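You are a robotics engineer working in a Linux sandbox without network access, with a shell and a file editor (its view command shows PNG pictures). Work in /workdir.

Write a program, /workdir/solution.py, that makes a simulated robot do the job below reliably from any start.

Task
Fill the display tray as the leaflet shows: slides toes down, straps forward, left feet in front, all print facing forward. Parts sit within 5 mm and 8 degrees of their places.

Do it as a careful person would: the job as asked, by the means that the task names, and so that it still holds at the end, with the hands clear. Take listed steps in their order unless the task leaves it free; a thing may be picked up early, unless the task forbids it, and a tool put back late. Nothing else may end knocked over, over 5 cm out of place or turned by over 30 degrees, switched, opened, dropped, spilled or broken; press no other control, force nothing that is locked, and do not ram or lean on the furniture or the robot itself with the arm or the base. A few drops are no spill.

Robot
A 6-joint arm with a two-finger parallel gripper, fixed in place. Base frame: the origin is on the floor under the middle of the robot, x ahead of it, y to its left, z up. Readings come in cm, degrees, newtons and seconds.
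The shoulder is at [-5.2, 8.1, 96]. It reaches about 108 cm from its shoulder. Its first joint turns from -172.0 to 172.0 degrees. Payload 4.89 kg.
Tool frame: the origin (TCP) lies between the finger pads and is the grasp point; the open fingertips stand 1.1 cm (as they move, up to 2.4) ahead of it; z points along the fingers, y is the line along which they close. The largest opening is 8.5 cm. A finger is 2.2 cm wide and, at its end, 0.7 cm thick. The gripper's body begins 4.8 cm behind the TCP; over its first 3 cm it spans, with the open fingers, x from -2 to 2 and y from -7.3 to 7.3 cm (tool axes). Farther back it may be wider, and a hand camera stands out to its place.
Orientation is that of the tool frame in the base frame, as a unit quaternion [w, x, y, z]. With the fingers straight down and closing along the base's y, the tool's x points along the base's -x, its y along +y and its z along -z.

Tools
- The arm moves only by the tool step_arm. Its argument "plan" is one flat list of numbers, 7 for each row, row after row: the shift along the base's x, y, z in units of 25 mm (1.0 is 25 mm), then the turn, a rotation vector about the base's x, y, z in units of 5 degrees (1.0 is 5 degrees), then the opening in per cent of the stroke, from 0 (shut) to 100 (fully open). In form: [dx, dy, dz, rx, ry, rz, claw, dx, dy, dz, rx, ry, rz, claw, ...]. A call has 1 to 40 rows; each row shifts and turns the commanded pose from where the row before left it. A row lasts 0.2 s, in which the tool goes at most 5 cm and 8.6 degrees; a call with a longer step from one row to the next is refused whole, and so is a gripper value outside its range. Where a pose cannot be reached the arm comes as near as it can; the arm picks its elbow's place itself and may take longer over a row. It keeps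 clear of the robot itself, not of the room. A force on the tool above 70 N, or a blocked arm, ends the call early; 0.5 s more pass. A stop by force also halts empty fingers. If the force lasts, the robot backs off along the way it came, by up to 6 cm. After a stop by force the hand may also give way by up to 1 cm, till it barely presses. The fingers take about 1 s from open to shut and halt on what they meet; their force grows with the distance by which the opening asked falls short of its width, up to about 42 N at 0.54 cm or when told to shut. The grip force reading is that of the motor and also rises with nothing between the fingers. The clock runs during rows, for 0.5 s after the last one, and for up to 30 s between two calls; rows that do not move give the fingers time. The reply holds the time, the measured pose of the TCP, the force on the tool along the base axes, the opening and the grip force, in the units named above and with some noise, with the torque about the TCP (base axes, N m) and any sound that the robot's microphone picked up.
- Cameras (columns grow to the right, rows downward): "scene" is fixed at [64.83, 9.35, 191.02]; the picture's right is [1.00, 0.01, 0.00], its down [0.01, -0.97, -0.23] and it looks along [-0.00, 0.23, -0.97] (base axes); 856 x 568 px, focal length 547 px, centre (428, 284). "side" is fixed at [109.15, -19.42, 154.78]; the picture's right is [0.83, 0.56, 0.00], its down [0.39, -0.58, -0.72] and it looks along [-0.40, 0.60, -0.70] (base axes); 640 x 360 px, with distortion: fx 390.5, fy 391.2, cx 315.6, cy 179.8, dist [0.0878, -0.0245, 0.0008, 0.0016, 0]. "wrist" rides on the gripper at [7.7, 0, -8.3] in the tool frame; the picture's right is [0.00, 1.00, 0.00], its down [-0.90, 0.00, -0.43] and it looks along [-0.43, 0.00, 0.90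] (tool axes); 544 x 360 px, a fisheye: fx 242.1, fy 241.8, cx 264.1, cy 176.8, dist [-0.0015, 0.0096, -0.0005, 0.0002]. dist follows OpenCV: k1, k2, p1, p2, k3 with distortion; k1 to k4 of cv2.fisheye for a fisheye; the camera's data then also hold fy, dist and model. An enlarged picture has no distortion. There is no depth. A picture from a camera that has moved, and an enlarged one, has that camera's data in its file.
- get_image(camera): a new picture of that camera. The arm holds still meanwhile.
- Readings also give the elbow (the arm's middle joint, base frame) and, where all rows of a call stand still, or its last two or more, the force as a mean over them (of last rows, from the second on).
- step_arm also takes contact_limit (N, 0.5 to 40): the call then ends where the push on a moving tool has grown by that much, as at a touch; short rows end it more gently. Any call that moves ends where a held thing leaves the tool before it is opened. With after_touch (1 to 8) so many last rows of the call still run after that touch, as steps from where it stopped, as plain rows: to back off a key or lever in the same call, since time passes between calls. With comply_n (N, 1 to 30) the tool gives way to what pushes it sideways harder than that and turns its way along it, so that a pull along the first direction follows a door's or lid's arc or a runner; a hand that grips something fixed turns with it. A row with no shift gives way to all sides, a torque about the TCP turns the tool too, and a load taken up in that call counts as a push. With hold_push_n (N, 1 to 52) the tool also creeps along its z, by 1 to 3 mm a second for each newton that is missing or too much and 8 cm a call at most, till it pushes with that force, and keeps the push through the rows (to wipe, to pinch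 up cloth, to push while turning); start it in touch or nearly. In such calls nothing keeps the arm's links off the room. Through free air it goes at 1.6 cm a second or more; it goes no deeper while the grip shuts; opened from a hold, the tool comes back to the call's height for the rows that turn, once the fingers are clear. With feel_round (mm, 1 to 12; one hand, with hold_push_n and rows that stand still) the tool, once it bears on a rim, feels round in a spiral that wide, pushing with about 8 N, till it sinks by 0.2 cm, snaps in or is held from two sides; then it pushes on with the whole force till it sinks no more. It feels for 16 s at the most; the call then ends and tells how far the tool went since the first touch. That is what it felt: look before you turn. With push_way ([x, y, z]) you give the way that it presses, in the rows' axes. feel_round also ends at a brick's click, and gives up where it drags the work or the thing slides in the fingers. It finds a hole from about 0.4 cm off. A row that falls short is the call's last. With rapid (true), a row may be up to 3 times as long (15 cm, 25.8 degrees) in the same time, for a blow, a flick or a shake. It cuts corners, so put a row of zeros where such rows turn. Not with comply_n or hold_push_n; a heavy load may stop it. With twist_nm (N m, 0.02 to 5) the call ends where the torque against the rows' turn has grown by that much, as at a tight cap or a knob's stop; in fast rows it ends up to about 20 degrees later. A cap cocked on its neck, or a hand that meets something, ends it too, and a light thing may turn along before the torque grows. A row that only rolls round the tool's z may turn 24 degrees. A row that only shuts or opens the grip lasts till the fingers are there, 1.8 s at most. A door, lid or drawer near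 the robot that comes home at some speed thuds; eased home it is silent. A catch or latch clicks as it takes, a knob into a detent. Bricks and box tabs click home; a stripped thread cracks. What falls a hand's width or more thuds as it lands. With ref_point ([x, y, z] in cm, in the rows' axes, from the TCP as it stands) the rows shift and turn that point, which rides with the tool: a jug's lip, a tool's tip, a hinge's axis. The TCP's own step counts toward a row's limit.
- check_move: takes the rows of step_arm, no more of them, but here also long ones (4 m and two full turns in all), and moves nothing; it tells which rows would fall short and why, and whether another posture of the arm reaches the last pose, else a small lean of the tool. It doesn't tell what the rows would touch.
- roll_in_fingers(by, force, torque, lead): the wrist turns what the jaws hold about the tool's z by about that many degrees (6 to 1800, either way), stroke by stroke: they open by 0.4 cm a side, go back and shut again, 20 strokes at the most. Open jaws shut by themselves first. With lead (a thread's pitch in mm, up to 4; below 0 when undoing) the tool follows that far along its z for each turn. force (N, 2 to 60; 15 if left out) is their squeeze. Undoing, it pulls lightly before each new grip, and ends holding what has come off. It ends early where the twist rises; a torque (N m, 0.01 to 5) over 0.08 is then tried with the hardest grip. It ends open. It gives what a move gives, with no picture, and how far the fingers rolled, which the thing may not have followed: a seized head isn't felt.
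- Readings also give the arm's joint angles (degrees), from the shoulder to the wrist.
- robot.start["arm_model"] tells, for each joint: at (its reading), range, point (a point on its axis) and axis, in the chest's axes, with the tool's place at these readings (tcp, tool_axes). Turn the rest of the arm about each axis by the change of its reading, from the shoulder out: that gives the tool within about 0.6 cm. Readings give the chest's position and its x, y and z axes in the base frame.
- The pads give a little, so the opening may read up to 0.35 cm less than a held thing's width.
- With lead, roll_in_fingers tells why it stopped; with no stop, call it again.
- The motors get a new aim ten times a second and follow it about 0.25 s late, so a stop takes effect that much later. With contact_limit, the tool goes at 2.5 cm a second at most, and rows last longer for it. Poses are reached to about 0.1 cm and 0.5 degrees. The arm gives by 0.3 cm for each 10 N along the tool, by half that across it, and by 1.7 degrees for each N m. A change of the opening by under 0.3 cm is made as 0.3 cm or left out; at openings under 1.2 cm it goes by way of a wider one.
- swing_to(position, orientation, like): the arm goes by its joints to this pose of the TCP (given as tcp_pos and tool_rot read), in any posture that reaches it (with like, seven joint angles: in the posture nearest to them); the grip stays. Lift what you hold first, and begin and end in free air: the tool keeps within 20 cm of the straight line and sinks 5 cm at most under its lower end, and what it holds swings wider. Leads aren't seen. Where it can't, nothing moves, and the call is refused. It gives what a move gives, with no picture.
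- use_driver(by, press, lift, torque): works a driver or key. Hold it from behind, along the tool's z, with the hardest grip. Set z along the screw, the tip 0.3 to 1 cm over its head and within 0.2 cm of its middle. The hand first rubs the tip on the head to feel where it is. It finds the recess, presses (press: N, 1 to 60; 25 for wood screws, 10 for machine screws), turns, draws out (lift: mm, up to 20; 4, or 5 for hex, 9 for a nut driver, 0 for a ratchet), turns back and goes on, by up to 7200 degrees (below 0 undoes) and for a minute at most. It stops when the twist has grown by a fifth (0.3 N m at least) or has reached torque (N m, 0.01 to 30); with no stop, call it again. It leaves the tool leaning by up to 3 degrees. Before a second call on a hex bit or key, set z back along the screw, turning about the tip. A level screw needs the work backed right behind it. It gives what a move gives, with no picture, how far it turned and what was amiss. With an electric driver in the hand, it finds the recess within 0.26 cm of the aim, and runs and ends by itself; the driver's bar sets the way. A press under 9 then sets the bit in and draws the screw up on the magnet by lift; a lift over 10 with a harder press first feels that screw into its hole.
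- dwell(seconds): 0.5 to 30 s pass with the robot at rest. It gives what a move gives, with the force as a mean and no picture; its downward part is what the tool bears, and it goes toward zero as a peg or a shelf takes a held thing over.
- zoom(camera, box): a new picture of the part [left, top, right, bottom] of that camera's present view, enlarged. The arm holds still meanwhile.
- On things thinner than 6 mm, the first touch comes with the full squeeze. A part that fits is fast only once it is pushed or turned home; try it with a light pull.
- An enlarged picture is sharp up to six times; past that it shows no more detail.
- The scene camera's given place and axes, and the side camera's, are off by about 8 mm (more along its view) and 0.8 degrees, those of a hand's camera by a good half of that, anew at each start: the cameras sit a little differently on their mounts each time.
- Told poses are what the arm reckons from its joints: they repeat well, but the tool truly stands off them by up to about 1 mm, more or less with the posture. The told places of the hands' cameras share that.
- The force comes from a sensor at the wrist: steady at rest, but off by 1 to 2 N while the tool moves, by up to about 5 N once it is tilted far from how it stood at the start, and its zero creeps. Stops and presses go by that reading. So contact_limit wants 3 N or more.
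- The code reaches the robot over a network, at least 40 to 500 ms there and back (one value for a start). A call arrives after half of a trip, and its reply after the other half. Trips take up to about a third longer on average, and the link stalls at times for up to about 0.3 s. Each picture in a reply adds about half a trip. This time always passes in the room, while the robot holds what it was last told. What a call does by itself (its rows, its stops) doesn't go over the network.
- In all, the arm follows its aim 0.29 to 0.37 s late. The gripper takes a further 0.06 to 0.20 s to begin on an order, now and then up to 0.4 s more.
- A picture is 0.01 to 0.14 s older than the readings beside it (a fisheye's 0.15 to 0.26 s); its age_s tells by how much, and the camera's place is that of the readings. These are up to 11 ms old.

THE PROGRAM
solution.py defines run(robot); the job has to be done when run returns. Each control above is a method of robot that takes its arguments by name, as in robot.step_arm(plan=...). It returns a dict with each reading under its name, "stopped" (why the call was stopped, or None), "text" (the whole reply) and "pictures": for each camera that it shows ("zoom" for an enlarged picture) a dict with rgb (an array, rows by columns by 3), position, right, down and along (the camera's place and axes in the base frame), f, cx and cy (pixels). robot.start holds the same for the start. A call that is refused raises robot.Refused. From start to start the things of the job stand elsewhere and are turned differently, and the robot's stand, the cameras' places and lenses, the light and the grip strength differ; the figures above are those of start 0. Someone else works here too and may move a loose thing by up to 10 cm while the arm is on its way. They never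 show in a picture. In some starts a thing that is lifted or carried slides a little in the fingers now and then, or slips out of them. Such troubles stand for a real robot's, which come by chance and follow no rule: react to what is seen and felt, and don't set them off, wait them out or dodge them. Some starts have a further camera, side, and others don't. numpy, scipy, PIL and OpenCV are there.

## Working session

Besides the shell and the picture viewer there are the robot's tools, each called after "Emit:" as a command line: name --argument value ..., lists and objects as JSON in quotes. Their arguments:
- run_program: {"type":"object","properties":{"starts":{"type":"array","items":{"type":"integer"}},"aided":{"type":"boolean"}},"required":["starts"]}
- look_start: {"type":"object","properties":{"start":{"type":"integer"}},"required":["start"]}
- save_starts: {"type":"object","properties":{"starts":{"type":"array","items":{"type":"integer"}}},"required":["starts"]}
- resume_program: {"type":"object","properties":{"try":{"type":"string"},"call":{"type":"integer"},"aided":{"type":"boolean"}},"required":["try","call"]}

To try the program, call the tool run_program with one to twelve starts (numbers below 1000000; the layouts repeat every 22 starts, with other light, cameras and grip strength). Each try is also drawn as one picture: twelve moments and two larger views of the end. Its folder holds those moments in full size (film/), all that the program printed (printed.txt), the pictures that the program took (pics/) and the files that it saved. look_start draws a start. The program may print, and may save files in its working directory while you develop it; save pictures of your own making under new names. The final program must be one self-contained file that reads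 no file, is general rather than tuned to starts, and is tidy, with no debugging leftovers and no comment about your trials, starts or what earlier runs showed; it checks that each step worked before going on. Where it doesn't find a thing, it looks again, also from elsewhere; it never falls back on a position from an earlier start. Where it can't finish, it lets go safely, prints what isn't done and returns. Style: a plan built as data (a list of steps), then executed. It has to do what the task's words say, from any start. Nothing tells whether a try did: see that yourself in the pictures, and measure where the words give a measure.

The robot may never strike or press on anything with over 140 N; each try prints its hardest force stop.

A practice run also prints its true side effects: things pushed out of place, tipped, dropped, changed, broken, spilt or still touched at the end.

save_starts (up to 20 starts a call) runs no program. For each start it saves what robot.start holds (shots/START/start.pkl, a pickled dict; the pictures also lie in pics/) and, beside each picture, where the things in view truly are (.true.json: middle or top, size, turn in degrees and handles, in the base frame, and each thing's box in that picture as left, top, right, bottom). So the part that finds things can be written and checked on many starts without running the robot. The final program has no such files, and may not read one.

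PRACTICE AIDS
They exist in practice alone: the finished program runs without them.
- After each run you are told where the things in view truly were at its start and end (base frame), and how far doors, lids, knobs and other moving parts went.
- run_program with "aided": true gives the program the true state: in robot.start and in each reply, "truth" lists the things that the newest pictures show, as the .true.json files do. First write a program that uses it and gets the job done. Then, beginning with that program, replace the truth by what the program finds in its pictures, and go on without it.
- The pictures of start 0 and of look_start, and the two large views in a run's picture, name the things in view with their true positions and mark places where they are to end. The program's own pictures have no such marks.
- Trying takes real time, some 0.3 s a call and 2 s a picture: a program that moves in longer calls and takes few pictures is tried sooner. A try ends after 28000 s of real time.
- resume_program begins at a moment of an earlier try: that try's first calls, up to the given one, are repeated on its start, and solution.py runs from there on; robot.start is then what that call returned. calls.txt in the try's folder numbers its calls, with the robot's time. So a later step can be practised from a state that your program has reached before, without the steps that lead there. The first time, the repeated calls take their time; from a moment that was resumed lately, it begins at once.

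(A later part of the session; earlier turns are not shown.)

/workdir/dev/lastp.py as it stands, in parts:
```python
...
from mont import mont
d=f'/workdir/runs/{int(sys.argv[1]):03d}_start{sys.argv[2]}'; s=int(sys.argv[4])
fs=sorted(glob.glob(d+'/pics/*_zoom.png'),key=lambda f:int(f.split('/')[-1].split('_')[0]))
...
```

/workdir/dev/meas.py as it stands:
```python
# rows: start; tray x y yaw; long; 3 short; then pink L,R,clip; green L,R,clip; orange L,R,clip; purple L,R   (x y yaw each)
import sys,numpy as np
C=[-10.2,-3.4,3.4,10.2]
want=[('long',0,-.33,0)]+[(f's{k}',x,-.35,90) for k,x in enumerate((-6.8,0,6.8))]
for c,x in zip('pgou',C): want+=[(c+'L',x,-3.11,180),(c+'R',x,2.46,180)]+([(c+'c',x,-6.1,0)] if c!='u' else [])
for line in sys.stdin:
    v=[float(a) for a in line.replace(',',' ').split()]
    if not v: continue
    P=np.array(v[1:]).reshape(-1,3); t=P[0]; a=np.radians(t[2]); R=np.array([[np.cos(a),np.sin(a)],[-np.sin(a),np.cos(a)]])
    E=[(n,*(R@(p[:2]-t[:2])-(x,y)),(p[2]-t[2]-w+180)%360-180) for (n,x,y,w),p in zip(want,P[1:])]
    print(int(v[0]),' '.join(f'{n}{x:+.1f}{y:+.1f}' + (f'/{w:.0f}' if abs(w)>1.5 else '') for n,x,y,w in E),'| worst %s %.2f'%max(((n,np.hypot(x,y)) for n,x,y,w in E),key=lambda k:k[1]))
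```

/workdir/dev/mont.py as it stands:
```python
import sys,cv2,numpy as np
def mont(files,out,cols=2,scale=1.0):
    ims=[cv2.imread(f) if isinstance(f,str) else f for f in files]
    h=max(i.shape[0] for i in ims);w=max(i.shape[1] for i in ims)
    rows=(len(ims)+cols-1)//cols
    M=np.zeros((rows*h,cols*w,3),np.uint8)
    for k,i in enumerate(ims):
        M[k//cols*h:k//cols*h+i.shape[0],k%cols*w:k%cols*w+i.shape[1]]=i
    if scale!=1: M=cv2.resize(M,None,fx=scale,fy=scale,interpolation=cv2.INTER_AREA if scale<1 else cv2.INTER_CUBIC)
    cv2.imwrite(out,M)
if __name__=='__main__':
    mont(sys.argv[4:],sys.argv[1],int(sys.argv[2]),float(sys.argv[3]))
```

```bash
cd /workdir && python3 dev/meas.py <<'E'
320 44.8 65.2 -44 44.6 64.9 -44 39.7 69.6 46 44.6 65.0 47 49.5 60.2 46 35.4 70.2 136 39.3 74.2 136 33.4 68.0 -44 40.4 65.3 136 44.3 69.4 136 38.4 63.1 -44 45.1 60.9 136 49.2 64.6 136 43.1 58.6 -44 50.1 55.9 135 53.8 60.1 136
321 57.3 57.8 -49 57.0 57.6 -49 52.6 62.7 41 57.0 57.6 40 61.5 52.4 41 48.4 63.6 131 52.6 67.3 131 46.2 61.5 -49 52.8 58.5 131 57.0 62.1 131 50.6 56.4 -49 57.2 53.1 126 61.4 57.0 130 54.9 51.4 -49 61.7 48.1 131 65.9 51.9 131
322 57.0 63.3 -46 56.8 63.2 -46 52.1 68.1 44 56.7 63.2 44 61.4 58.3 44 47.8 68.7 134 51.9 72.5 134 45.7 66.5 -46 52.6 63.8 134 56.5 67.6 132 50.5 61.6 -46 57.3 58.9 134 61.2 62.8 134 55.0 56.8 -46 61.9 54.1 134 66.0 57.9 134
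323 60.4 59.6 -47 60.3 59.3 -47 55.6 64.3 43 60.3 59.3 43 64.9 54.4 43 51.4 65.0 133 55.6 68.7 133 49.2 62.9 -47 56.0 60.1 133 60.0 63.9 133 53.8 58.0 -47 60.9 54.9 133 64.6 59.1 132 58.5 53.0 -47 65.3 50.2 133 69.3 54.0 133
324 55.4 53.0 -48 55.1 52.8 -48 50.6 57.9 41 55.1 52.8 42 59.7 47.7 42 46.5 58.6 132 50.6 62.3 132 44.2 56.6 -48 51.2 53.4 132 55.2 57.2 132 48.7 51.5 -48 55.4 48.6 132 59.6 52.2 132 53.2 46.5 -48 59.9 43.5 132 64.1 47.2 132
325 42.6 64.3 -41 42.4 64.1 -41 37.3 68.6 48 42.4 64.1 48 47.5 59.6 49 33.2 68.8 139 36.7 73.1 139 31.0 66.6 -41 38.3 64.3 138 41.9 68.5 139 36.2 62.1 -41 43.2 59.9 139 46.9 64.0 139 41.2 57.6 -41 48.1 55.5 139 51.9 59.5 138
326 52.3 59.3 -42 52.0 59.1 -42 47.0 63.7 48 52.0 59.2 48 57.1 54.6 48 42.9 63.9 138 46.6 68.0 138 40.8 61.7 -42 48.0 59.4 138 51.5 63.6 138 45.8 57.1 -42 52.9 54.9 138 56.6 59.0 138 50.8 52.7 -42 58.0 50.3 138 61.6 54.4 138
327 52.2 60.3 -46 52.0 60.1 -46 47.3 64.9 43 51.9 60.1 44 56.7 55.2 44 43.0 65.7 134 47.2 69.3 134 40.8 63.6 -46 47.8 60.7 134 51.7 64.6 134 45.5 58.6 -46 52.5 55.8 134 56.3 59.8 135 50.2 53.8 -46 57.1 51.0 134 61.2 54.8 134
328 60.5 53.2 -41 60.3 53.0 -41 55.2 57.5 49 60.3 53.0 49 65.4 48.4 49 51.0 57.7 139 54.6 62.0 139 48.9 55.5 -41 56.0 53.3 139 59.7 57.3 139 54.0 51.0 -41 61.1 48.8 139 64.8 53.0 139 59.1 46.5 -41 66.2 44.3 138 69.8 48.3 139
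329 47.8 55.2 -46 47.6 55.0 -46 42.9 59.8 43 47.6 55.0 44 52.3 50.1 44 38.7 60.5 134 42.6 64.4 134 36.5 58.3 -46 43.4 55.7 134 47.4 59.5 134 41.3 53.5 -46 48.2 50.8 134 51.9 54.8 134 45.9 48.7 -46 52.8 45.9 134 56.9 49.7 134
330 61.1 52.0 -42 60.8 51.8 -42 55.8 56.4 48 60.8 51.8 47 65.8 47.2 48 51.7 56.7 137 55.3 60.9 138 49.6 54.4 -42 56.7 52.1 138 60.5 56.1 137 54.6 49.8 -42 61.7 47.5 138 65.2 51.7 136 59.5 45.4 -42 66.7 42.9 137 70.4 47.0 137
331 55.9 55.9 -41 55.7 55.7 -41 50.6 60.2 49 55.7 55.7 49 60.8 51.2 49 46.4 60.5 139 50.0 64.7 139 44.3 58.2 -41 51.4 56.0 139 55.0 60.2 139 49.4 53.7 -41 56.4 51.6 139 60.0 55.7 137 54.5 49.2 -41 61.6 46.9 138 65.2 51.3 139
E
python3 dev/fin.py 080; cat dev/fin.py; for r in runs/079_start* runs/080_start*; do echo $r $(grep -c dwell $r/calls.txt) $(wc -l < $r/calls.txt) $(ls $r/pics | wc -l); done; cut -d' ' -f4- runs/080_start326/calls.txt | sort | uniq -c
```

```text
320 long+0.1-0.0 s0+0.1-0.0 s1-0.0+0.1 s2+0.1+0.0 pL-0.0+0.2 pR-0.0+0.2 pc+0.1+0.2 gL+0.2+0.1 gR+0.1+0.2 gc+0.3+0.1 oL-0.2+0.2 oR+0.2+0.2 oc-0.0+0.2 uL+0.1+0.1 uR-0.2+0.1 | worst oL 0.30
321 long-0.0-0.0 s0+0.0+0.0 s1-0.0-0.0 s2+0.0-0.0 pL-0.0+0.2 pR-0.1+0.2 pc+0.1+0.2 gL-0.1+0.2 gR-0.0+0.1 gc+0.1+0.1 oL+0.1-0.0/-5 oR-0.1+0.1 oc-0.1+0.1 uL+0.0+0.1 uR-0.1+0.2 | worst pR 0.23
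322 long-0.1+0.1 s0-0.1+0.2 s1-0.1+0.1 s2-0.1+0.0 pL-0.1+0.2 pR+0.0+0.3 pc+0.0+0.2 gL-0.0+0.3 gR-0.0+0.2/-2 gc+0.1+0.2 oL-0.0+0.3 oR-0.1+0.2 oc-0.1+0.1 uL-0.2+0.2 uR-0.1+0.3 | worst uL 0.30
323 long+0.2+0.1 s0+0.1+0.0 s1+0.2+0.1 s2+0.1+0.1 pL+0.1+0.2 pR+0.3+0.2 pc+0.1+0.2 gL+0.0+0.2 gR-0.0+0.2 gc+0.1+0.2 oL+0.4+0.3 oR-0.2+0.3 oc+0.1+0.2 uL+0.0+0.3 uR-0.0+0.2 | worst oL 0.46
324 long-0.1-0.0 s0-0.1+0.1 s1-0.1-0.0 s2+0.0-0.0 pL+0.1+0.2 pR+0.1+0.2 pc+0.0+0.2 gL+0.3+0.3 gR+0.1+0.2 gc+0.0+0.1 oL-0.1+0.2 oR+0.0+0.1 oc-0.0+0.1 uL-0.1+0.1 uR-0.1+0.1 | worst gL 0.39
325 long-0.0+0.0 s0-0.0+0.1 s1-0.0+0.1 s2-0.0+0.0 pL+0.2+0.3 pR-0.0+0.3 pc-0.1+0.2 gL+0.2+0.3 gR+0.1+0.3 gc+0.0+0.2 oL-0.1+0.2 oR+0.0+0.1 oc-0.1+0.1 uL-0.3+0.1 uR-0.0+0.0 | worst pL 0.37
326 long-0.1-0.0 s0-0.1+0.1 s1-0.2+0.1 s2-0.1+0.1 pL+0.1+0.2 pR+0.1+0.2 pc+0.0+0.2 gL+0.1+0.3 gR-0.1+0.2 gc+0.0+0.1 oL-0.0+0.2 oR-0.0+0.2 oc-0.1+0.2 uL+0.1+0.2 uR-0.0+0.1 | worst gL 0.34
327 long+0.0+0.0 s0+0.1+0.0 s1-0.1-0.0 s2-0.0+0.0 pL-0.1+0.2 pR+0.3+0.2 pc-0.1+0.2 gL+0.1+0.2 gR-0.0+0.2 gc-0.0+0.1 oL+0.0+0.2 oR-0.2+0.1 oc-0.1+0.1 uL-0.1+0.2 uR+0.0+0.2 | worst pR 0.32
328 long-0.0+0.0 s0-0.0+0.1 s1-0.0+0.1 s2+0.0-0.1 pL+0.1+0.3 pR-0.0+0.3 pc-0.1+0.2 gL-0.1+0.2 gR+0.1+0.1 gc-0.1+0.2 oL-0.1+0.2 oR-0.0+0.2 oc-0.1+0.1 uL-0.1+0.1 uR+0.0-0.1 | worst pR 0.31
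329 long+0.0+0.0 s0+0.1+0.0 s1+0.0+0.1 s2-0.0+0.0 pL+0.1+0.2 pR-0.0+0.2 pc+0.1+0.1 gL-0.0+0.3 gR+0.0+0.2 gc+0.1+0.2 oL+0.0+0.3 oR-0.3+0.2 oc-0.0+0.2 uL-0.0+0.2 uR+0.1+0.3 | worst oL 0.34
330 long-0.1-0.0 s0-0.1+0.1 s1-0.1+0.0 s2-0.1-0.1 pL+0.1+0.3 pR-0.1+0.3 pc+0.0+0.2 gL+0.1+0.2 gR+0.2+0.2 gc+0.0+0.1 oL+0.1+0.2 oR-0.2+0.1/-2 oc-0.2+0.1 uL+0.1+0.1 uR+0.1+0.0 | worst pL 0.32
331 long-0.0+0.0 s0-0.0+0.1 s1-0.0+0.1 s2-0.0+0.0 pL+0.0+0.3 pR-0.0+0.3 pc-0.1+0.2 gL-0.1+0.2 gR-0.1+0.2 gc-0.1+0.2 oL-0.2+0.2 oR-0.2+0.1/-2 oc-0.1+0.1 uL+0.0+0.1 uR-0.2+0.2 | worst pL 0.35
# usage: fin.py RUN : the front view of each try's last look over the tray
import glob,sys,cv2,numpy as np
sys.path.insert(0,'/workdir/dev')
from mont import mont
out=[]
for d in sorted(glob.glob(f'/workdir/runs/{int(sys.argv[1]):03d}_start*')):
    if 'filled' not in open(d+'/printed.txt').read(): continue
    fs=sorted(glob.glob(d+'/pics/*_zoom.png'),key=lambda f:int(f.split('/')[-1].split('_')[0]))
    im=cv2.imread(fs[-2])[::-1,::-1].copy(); h,w=im.shape[:2]; im=cv2.resize(im[:int(h*.85),int(w*.08):int(w*.92)],(400,400),interpolation=cv2.INTER_AREA)
    cv2.putText(im,d.split('start')[1],(5,390),0,0.7,(0,255,255),2); out.append(im)
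mont(out,'/workdir/v/a.png',int(np.ceil(len(out)/3)) if len(out)>8 else 4)
runs/079_start310 0 513 314
runs/079_start311 0 535 326
runs/079_start312 0 622 376
runs/079_start313 0 551 334
runs/079_start314 0 589 370
runs/079_start315 0 588 358
runs/079_start316 0 518 332
runs/079_start317 0 536 326
runs/079_start318 0 559 336
runs/079_start319 0 537 330
runs/080_start320 0 602 374
runs/080_start321 0 612 368
runs/080_start322 0 535 324
runs/080_start323 0 617 378
runs/080_start324 0 563 340
runs/080_start325 0 559 334
runs/080_start326 0 676 412
runs/080_start327 0 531 326
runs/080_start328 0 524 320
runs/080_start329 0 523 320
runs/080_start330 0 551 332
runs/080_start331 0 532 326
    473 step_arm
    203 zoom
```

View /workdir/v/a.png

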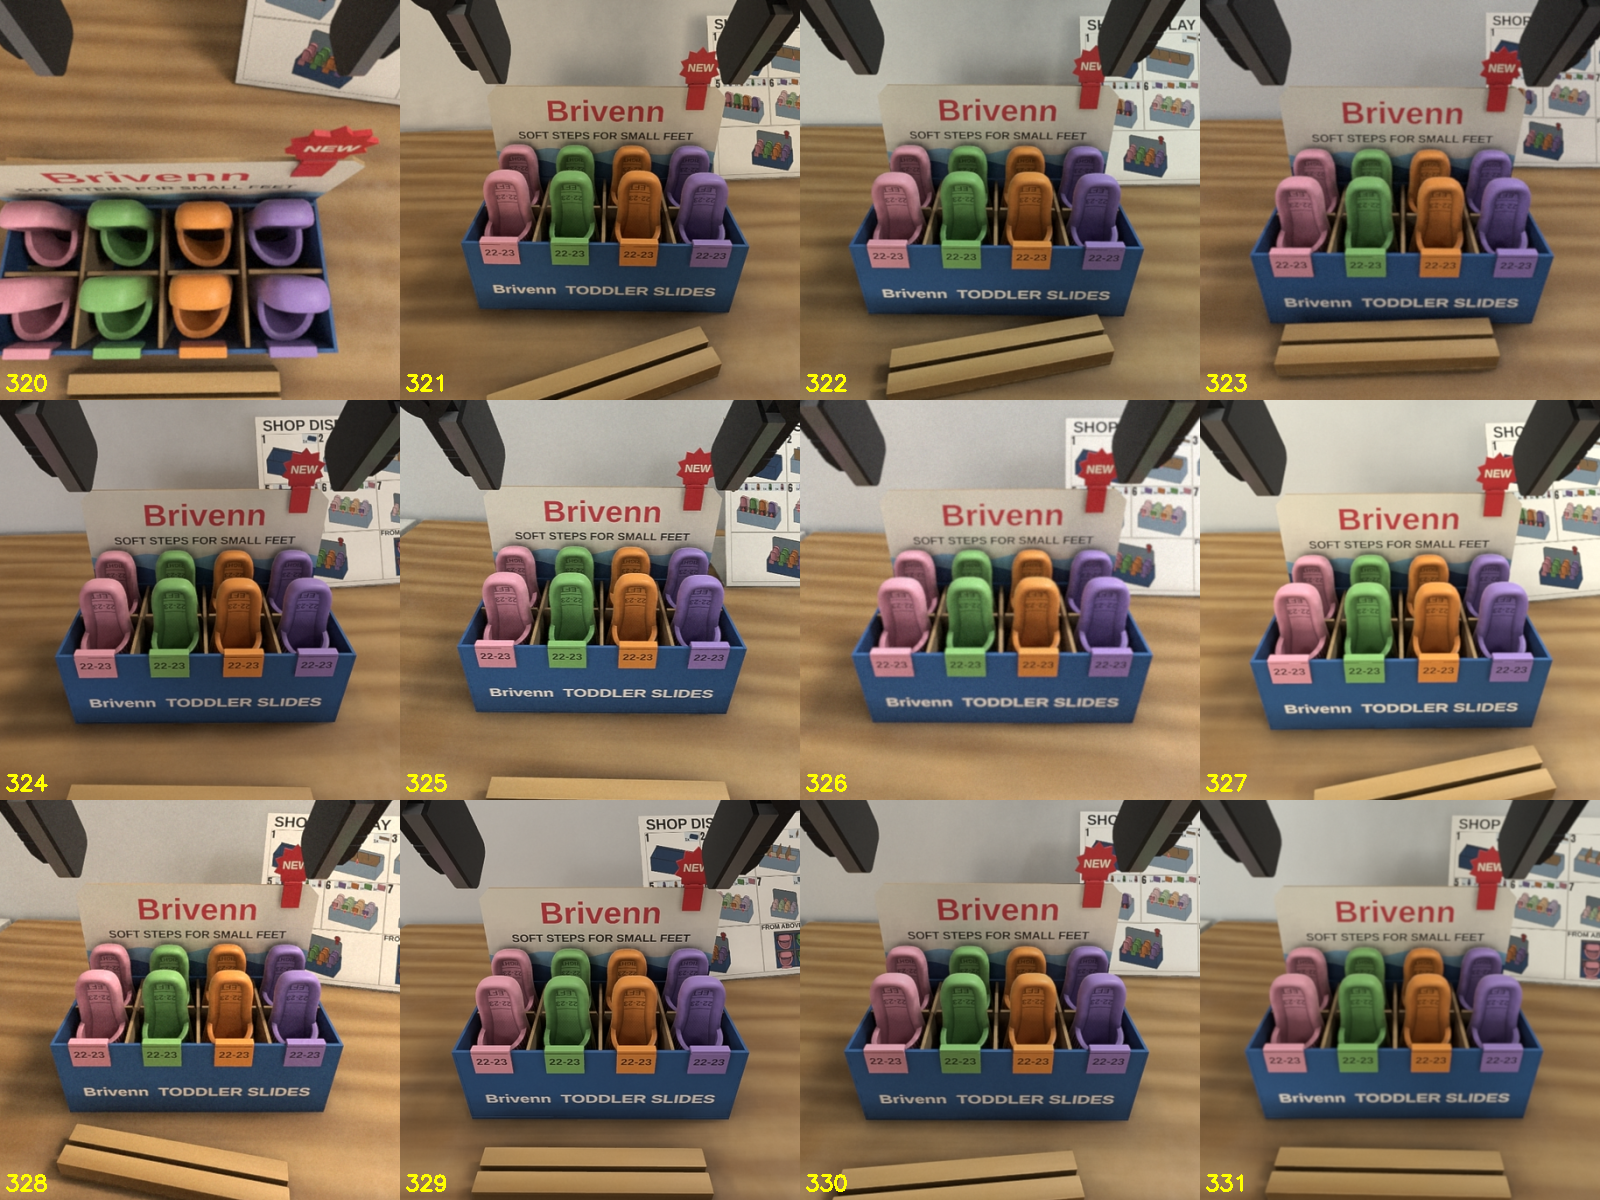

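```bash
cd /workdir && cat > dev/seq.py <<'E'
# usage: seq.py RUN START : thumbnails of all wrist zooms, with call numbers
import glob,sys,cv2,numpy as np
d=f'/workdir/runs/{int(sys.argv[1]):03d}_start{sys.argv[2]}'
fs=sorted(glob.glob(d+'/pics/*_zoom.png'),key=lambda f:int(f.split('/')[-1].split('_')[0]))
a,b=(int(sys.argv[3]),int(sys.argv[4])) if len(sys.argv)>3 else (0,len(fs))
fs2=list(enumerate(fs))[a:b]
cols=int(np.ceil(np.sqrt(len(fs2)*1.3))); S=1700//cols
rows=-(-len(fs2)//cols); M=np.zeros((rows*S,cols*S,3),np.uint8)
for k,(i,f) in enumerate(fs2):
    im=cv2.resize(cv2.imread(f)[::-1,::-1],(S,S),interpolation=cv2.INTER_AREA).copy()
    cv2.putText(im,str(i),(2,S-4),0,0.42,(0,255,255),1)
    M[k//cols*S:(k//cols+1)*S,k%cols*S:(k%cols+1)*S]=im
cv2.imwrite(sys.argv[5] if len(sys.argv)>5 else '/workdir/v/a.png',M)
E
python3 dev/seq.py 80 326 20 210 v/a.png; python3 dev/seq.py 79 312 20 210 v/b.png
```

```text
(no output)
```

View /workdir/v/a.png

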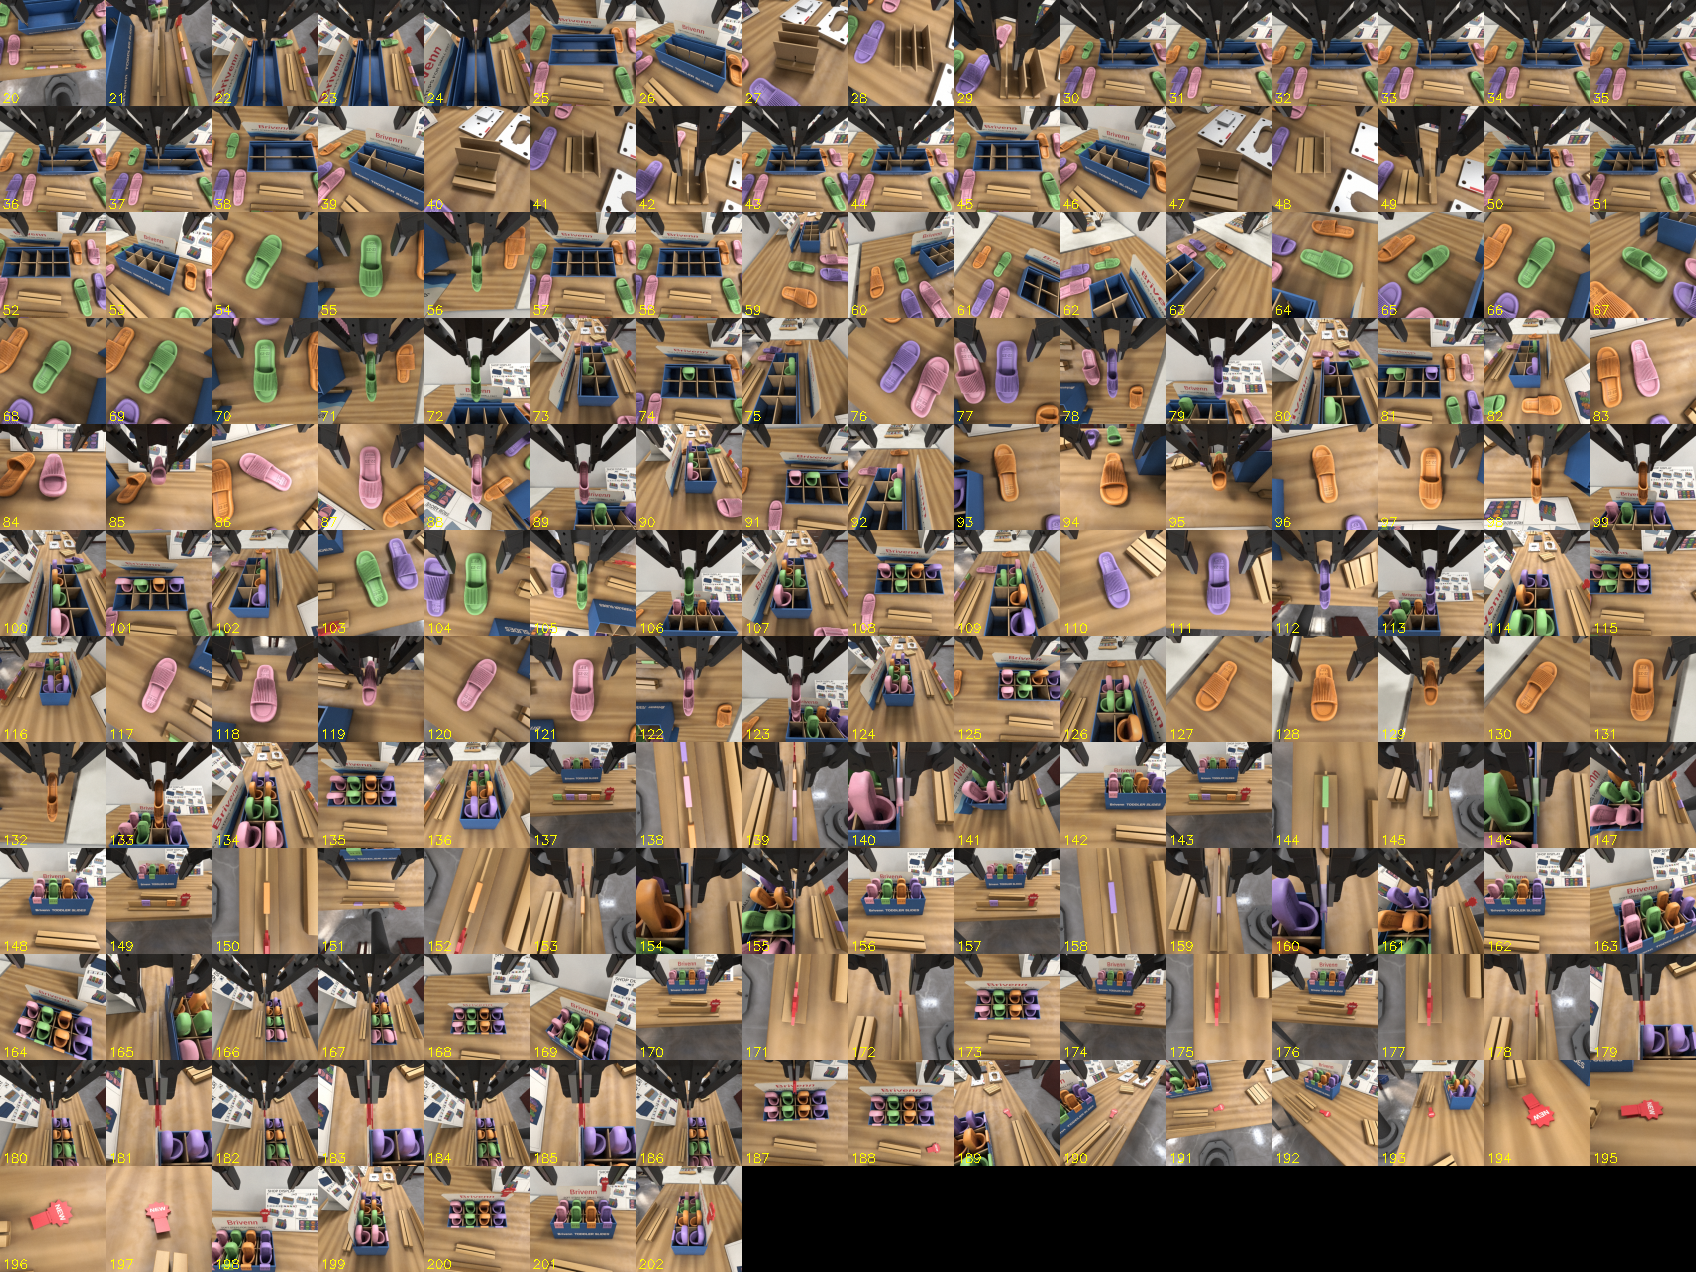

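View /workdir/v/b.png

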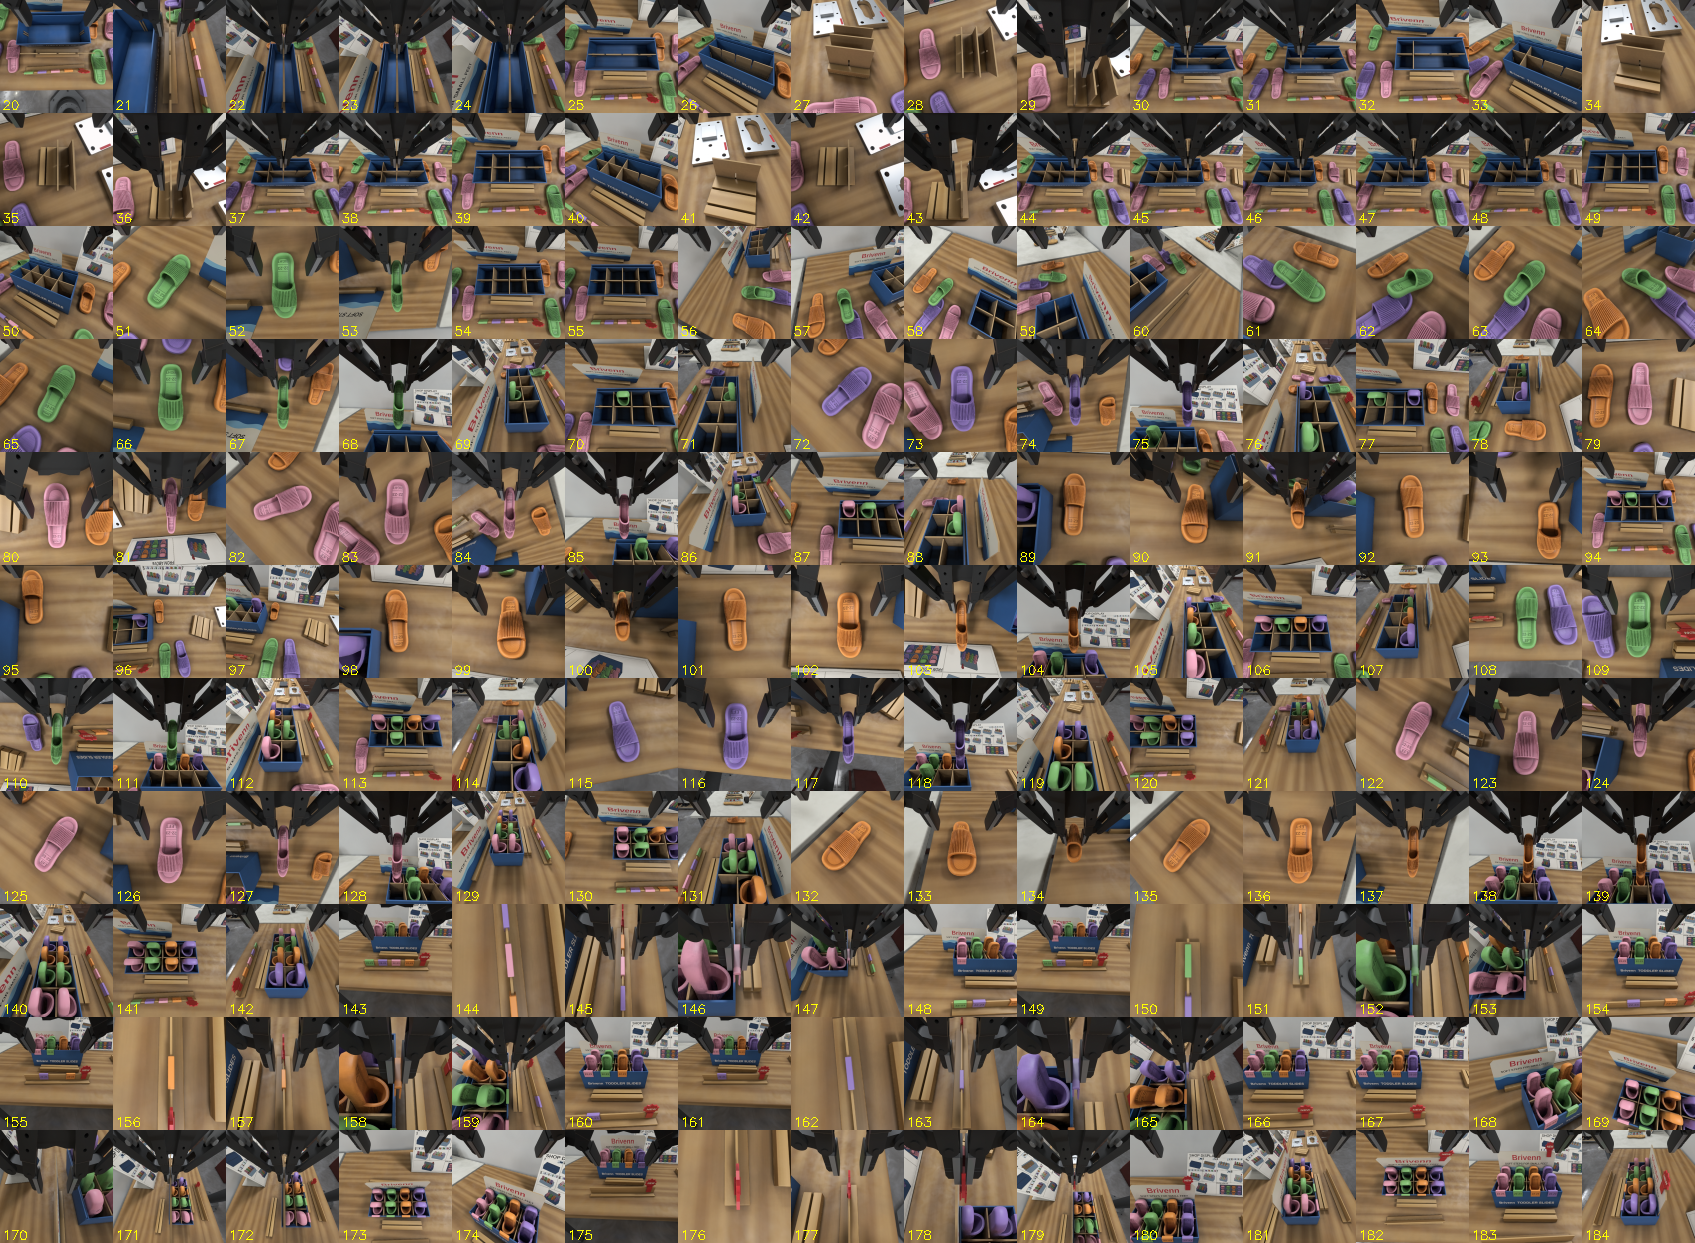

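```bash
cd /workdir && sed -i 's/S=1700/S=1400/' dev/seq.py && python3 dev/seq.py 79 314 20 210 v/a.png; python3 dev/seq.py 79 315 20 210 v/b.png; python3 dev/seq.py 80 320 20 210 v/c.png; python3 dev/seq.py 80 321 20 210 v/d.png; python3 dev/seq.py 80 323 20 210 v/e.png; python3 dev/seq.py 80 324 20 210 v/f.png; grep -n "def advance" -A48 src/e_parts.py | head -120
```

```text
181:    def advance(self):
182-        """Take the next step toward the seat. Returns whether the part sits well."""
183-        if self.astray:
184-            self.rescue()
185-        elif self.base is None:
186-            self.take()
187-        elif self.base is not self.tray and self.ready:
188-            self.put()
189-        elif self.base is not self.tray:
190-            self.set_down()
191-        elif not self.sits() and not self.astray:
192-            self.mend()
193-        return self.done
194-
195-    def find(self):
196-        """Look where the part was last seen, then wider and from other sides."""
197-        if self.pose is not None and self.examine(self.pose):
198-            return
199-        for views in self.cell.lookouts(self):
200-            if any(self.examine(pose) for pose in self.candidates(views)):
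201-                return
202-        self.astray = self.pose is not None
203-        raise Trouble("it is not to be found")
204-
205-    def in_sight(self, cues, pose):
206-        """The cues, without what other things hide of the part at this pose."""
207-        return unhidden(cues, self.cell.obstacles(self, seen_from=pose))
208-
209-    def approach(self, tool, gap):
210-        """Come in along the fingers, gently."""
211-        arm, start = self.cell.arm, drawn_in(tool @ shift(z=-5), 0.5)
212-        self.cell.travel(start, gap)
213-        self.tare = arm.load()
214-        arm.follow(straight(start, tool, 0.5), touch=self.firmness)
215-        if norm(at(arm.pose) - at(tool)) > 0.6:
216-            arm.follow(straight(arm.pose, start, 1.0))
217-            raise Trouble("the fingers met something on their way to it")
218-
219-    def seize(self, hold, ready):
220-        self.hold, self.ready, self.cramped = hold, ready, False
221-        self.locate(self.pose, self.cell.arm)
222-        self.cell.arm.grip(0)
223-
224-    def goal(self, height, behind=0.0, aside=0.0):
225-        """The tool's pose that has the held part this far over and behind its seat, and along its own x."""
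226-        return shift(*(height * Z + behind * self.tray.pose[:3, 1])) @ self.target @ shift(aside) @ self.grip
227-
228-    @property
229-    def entry(self):
```

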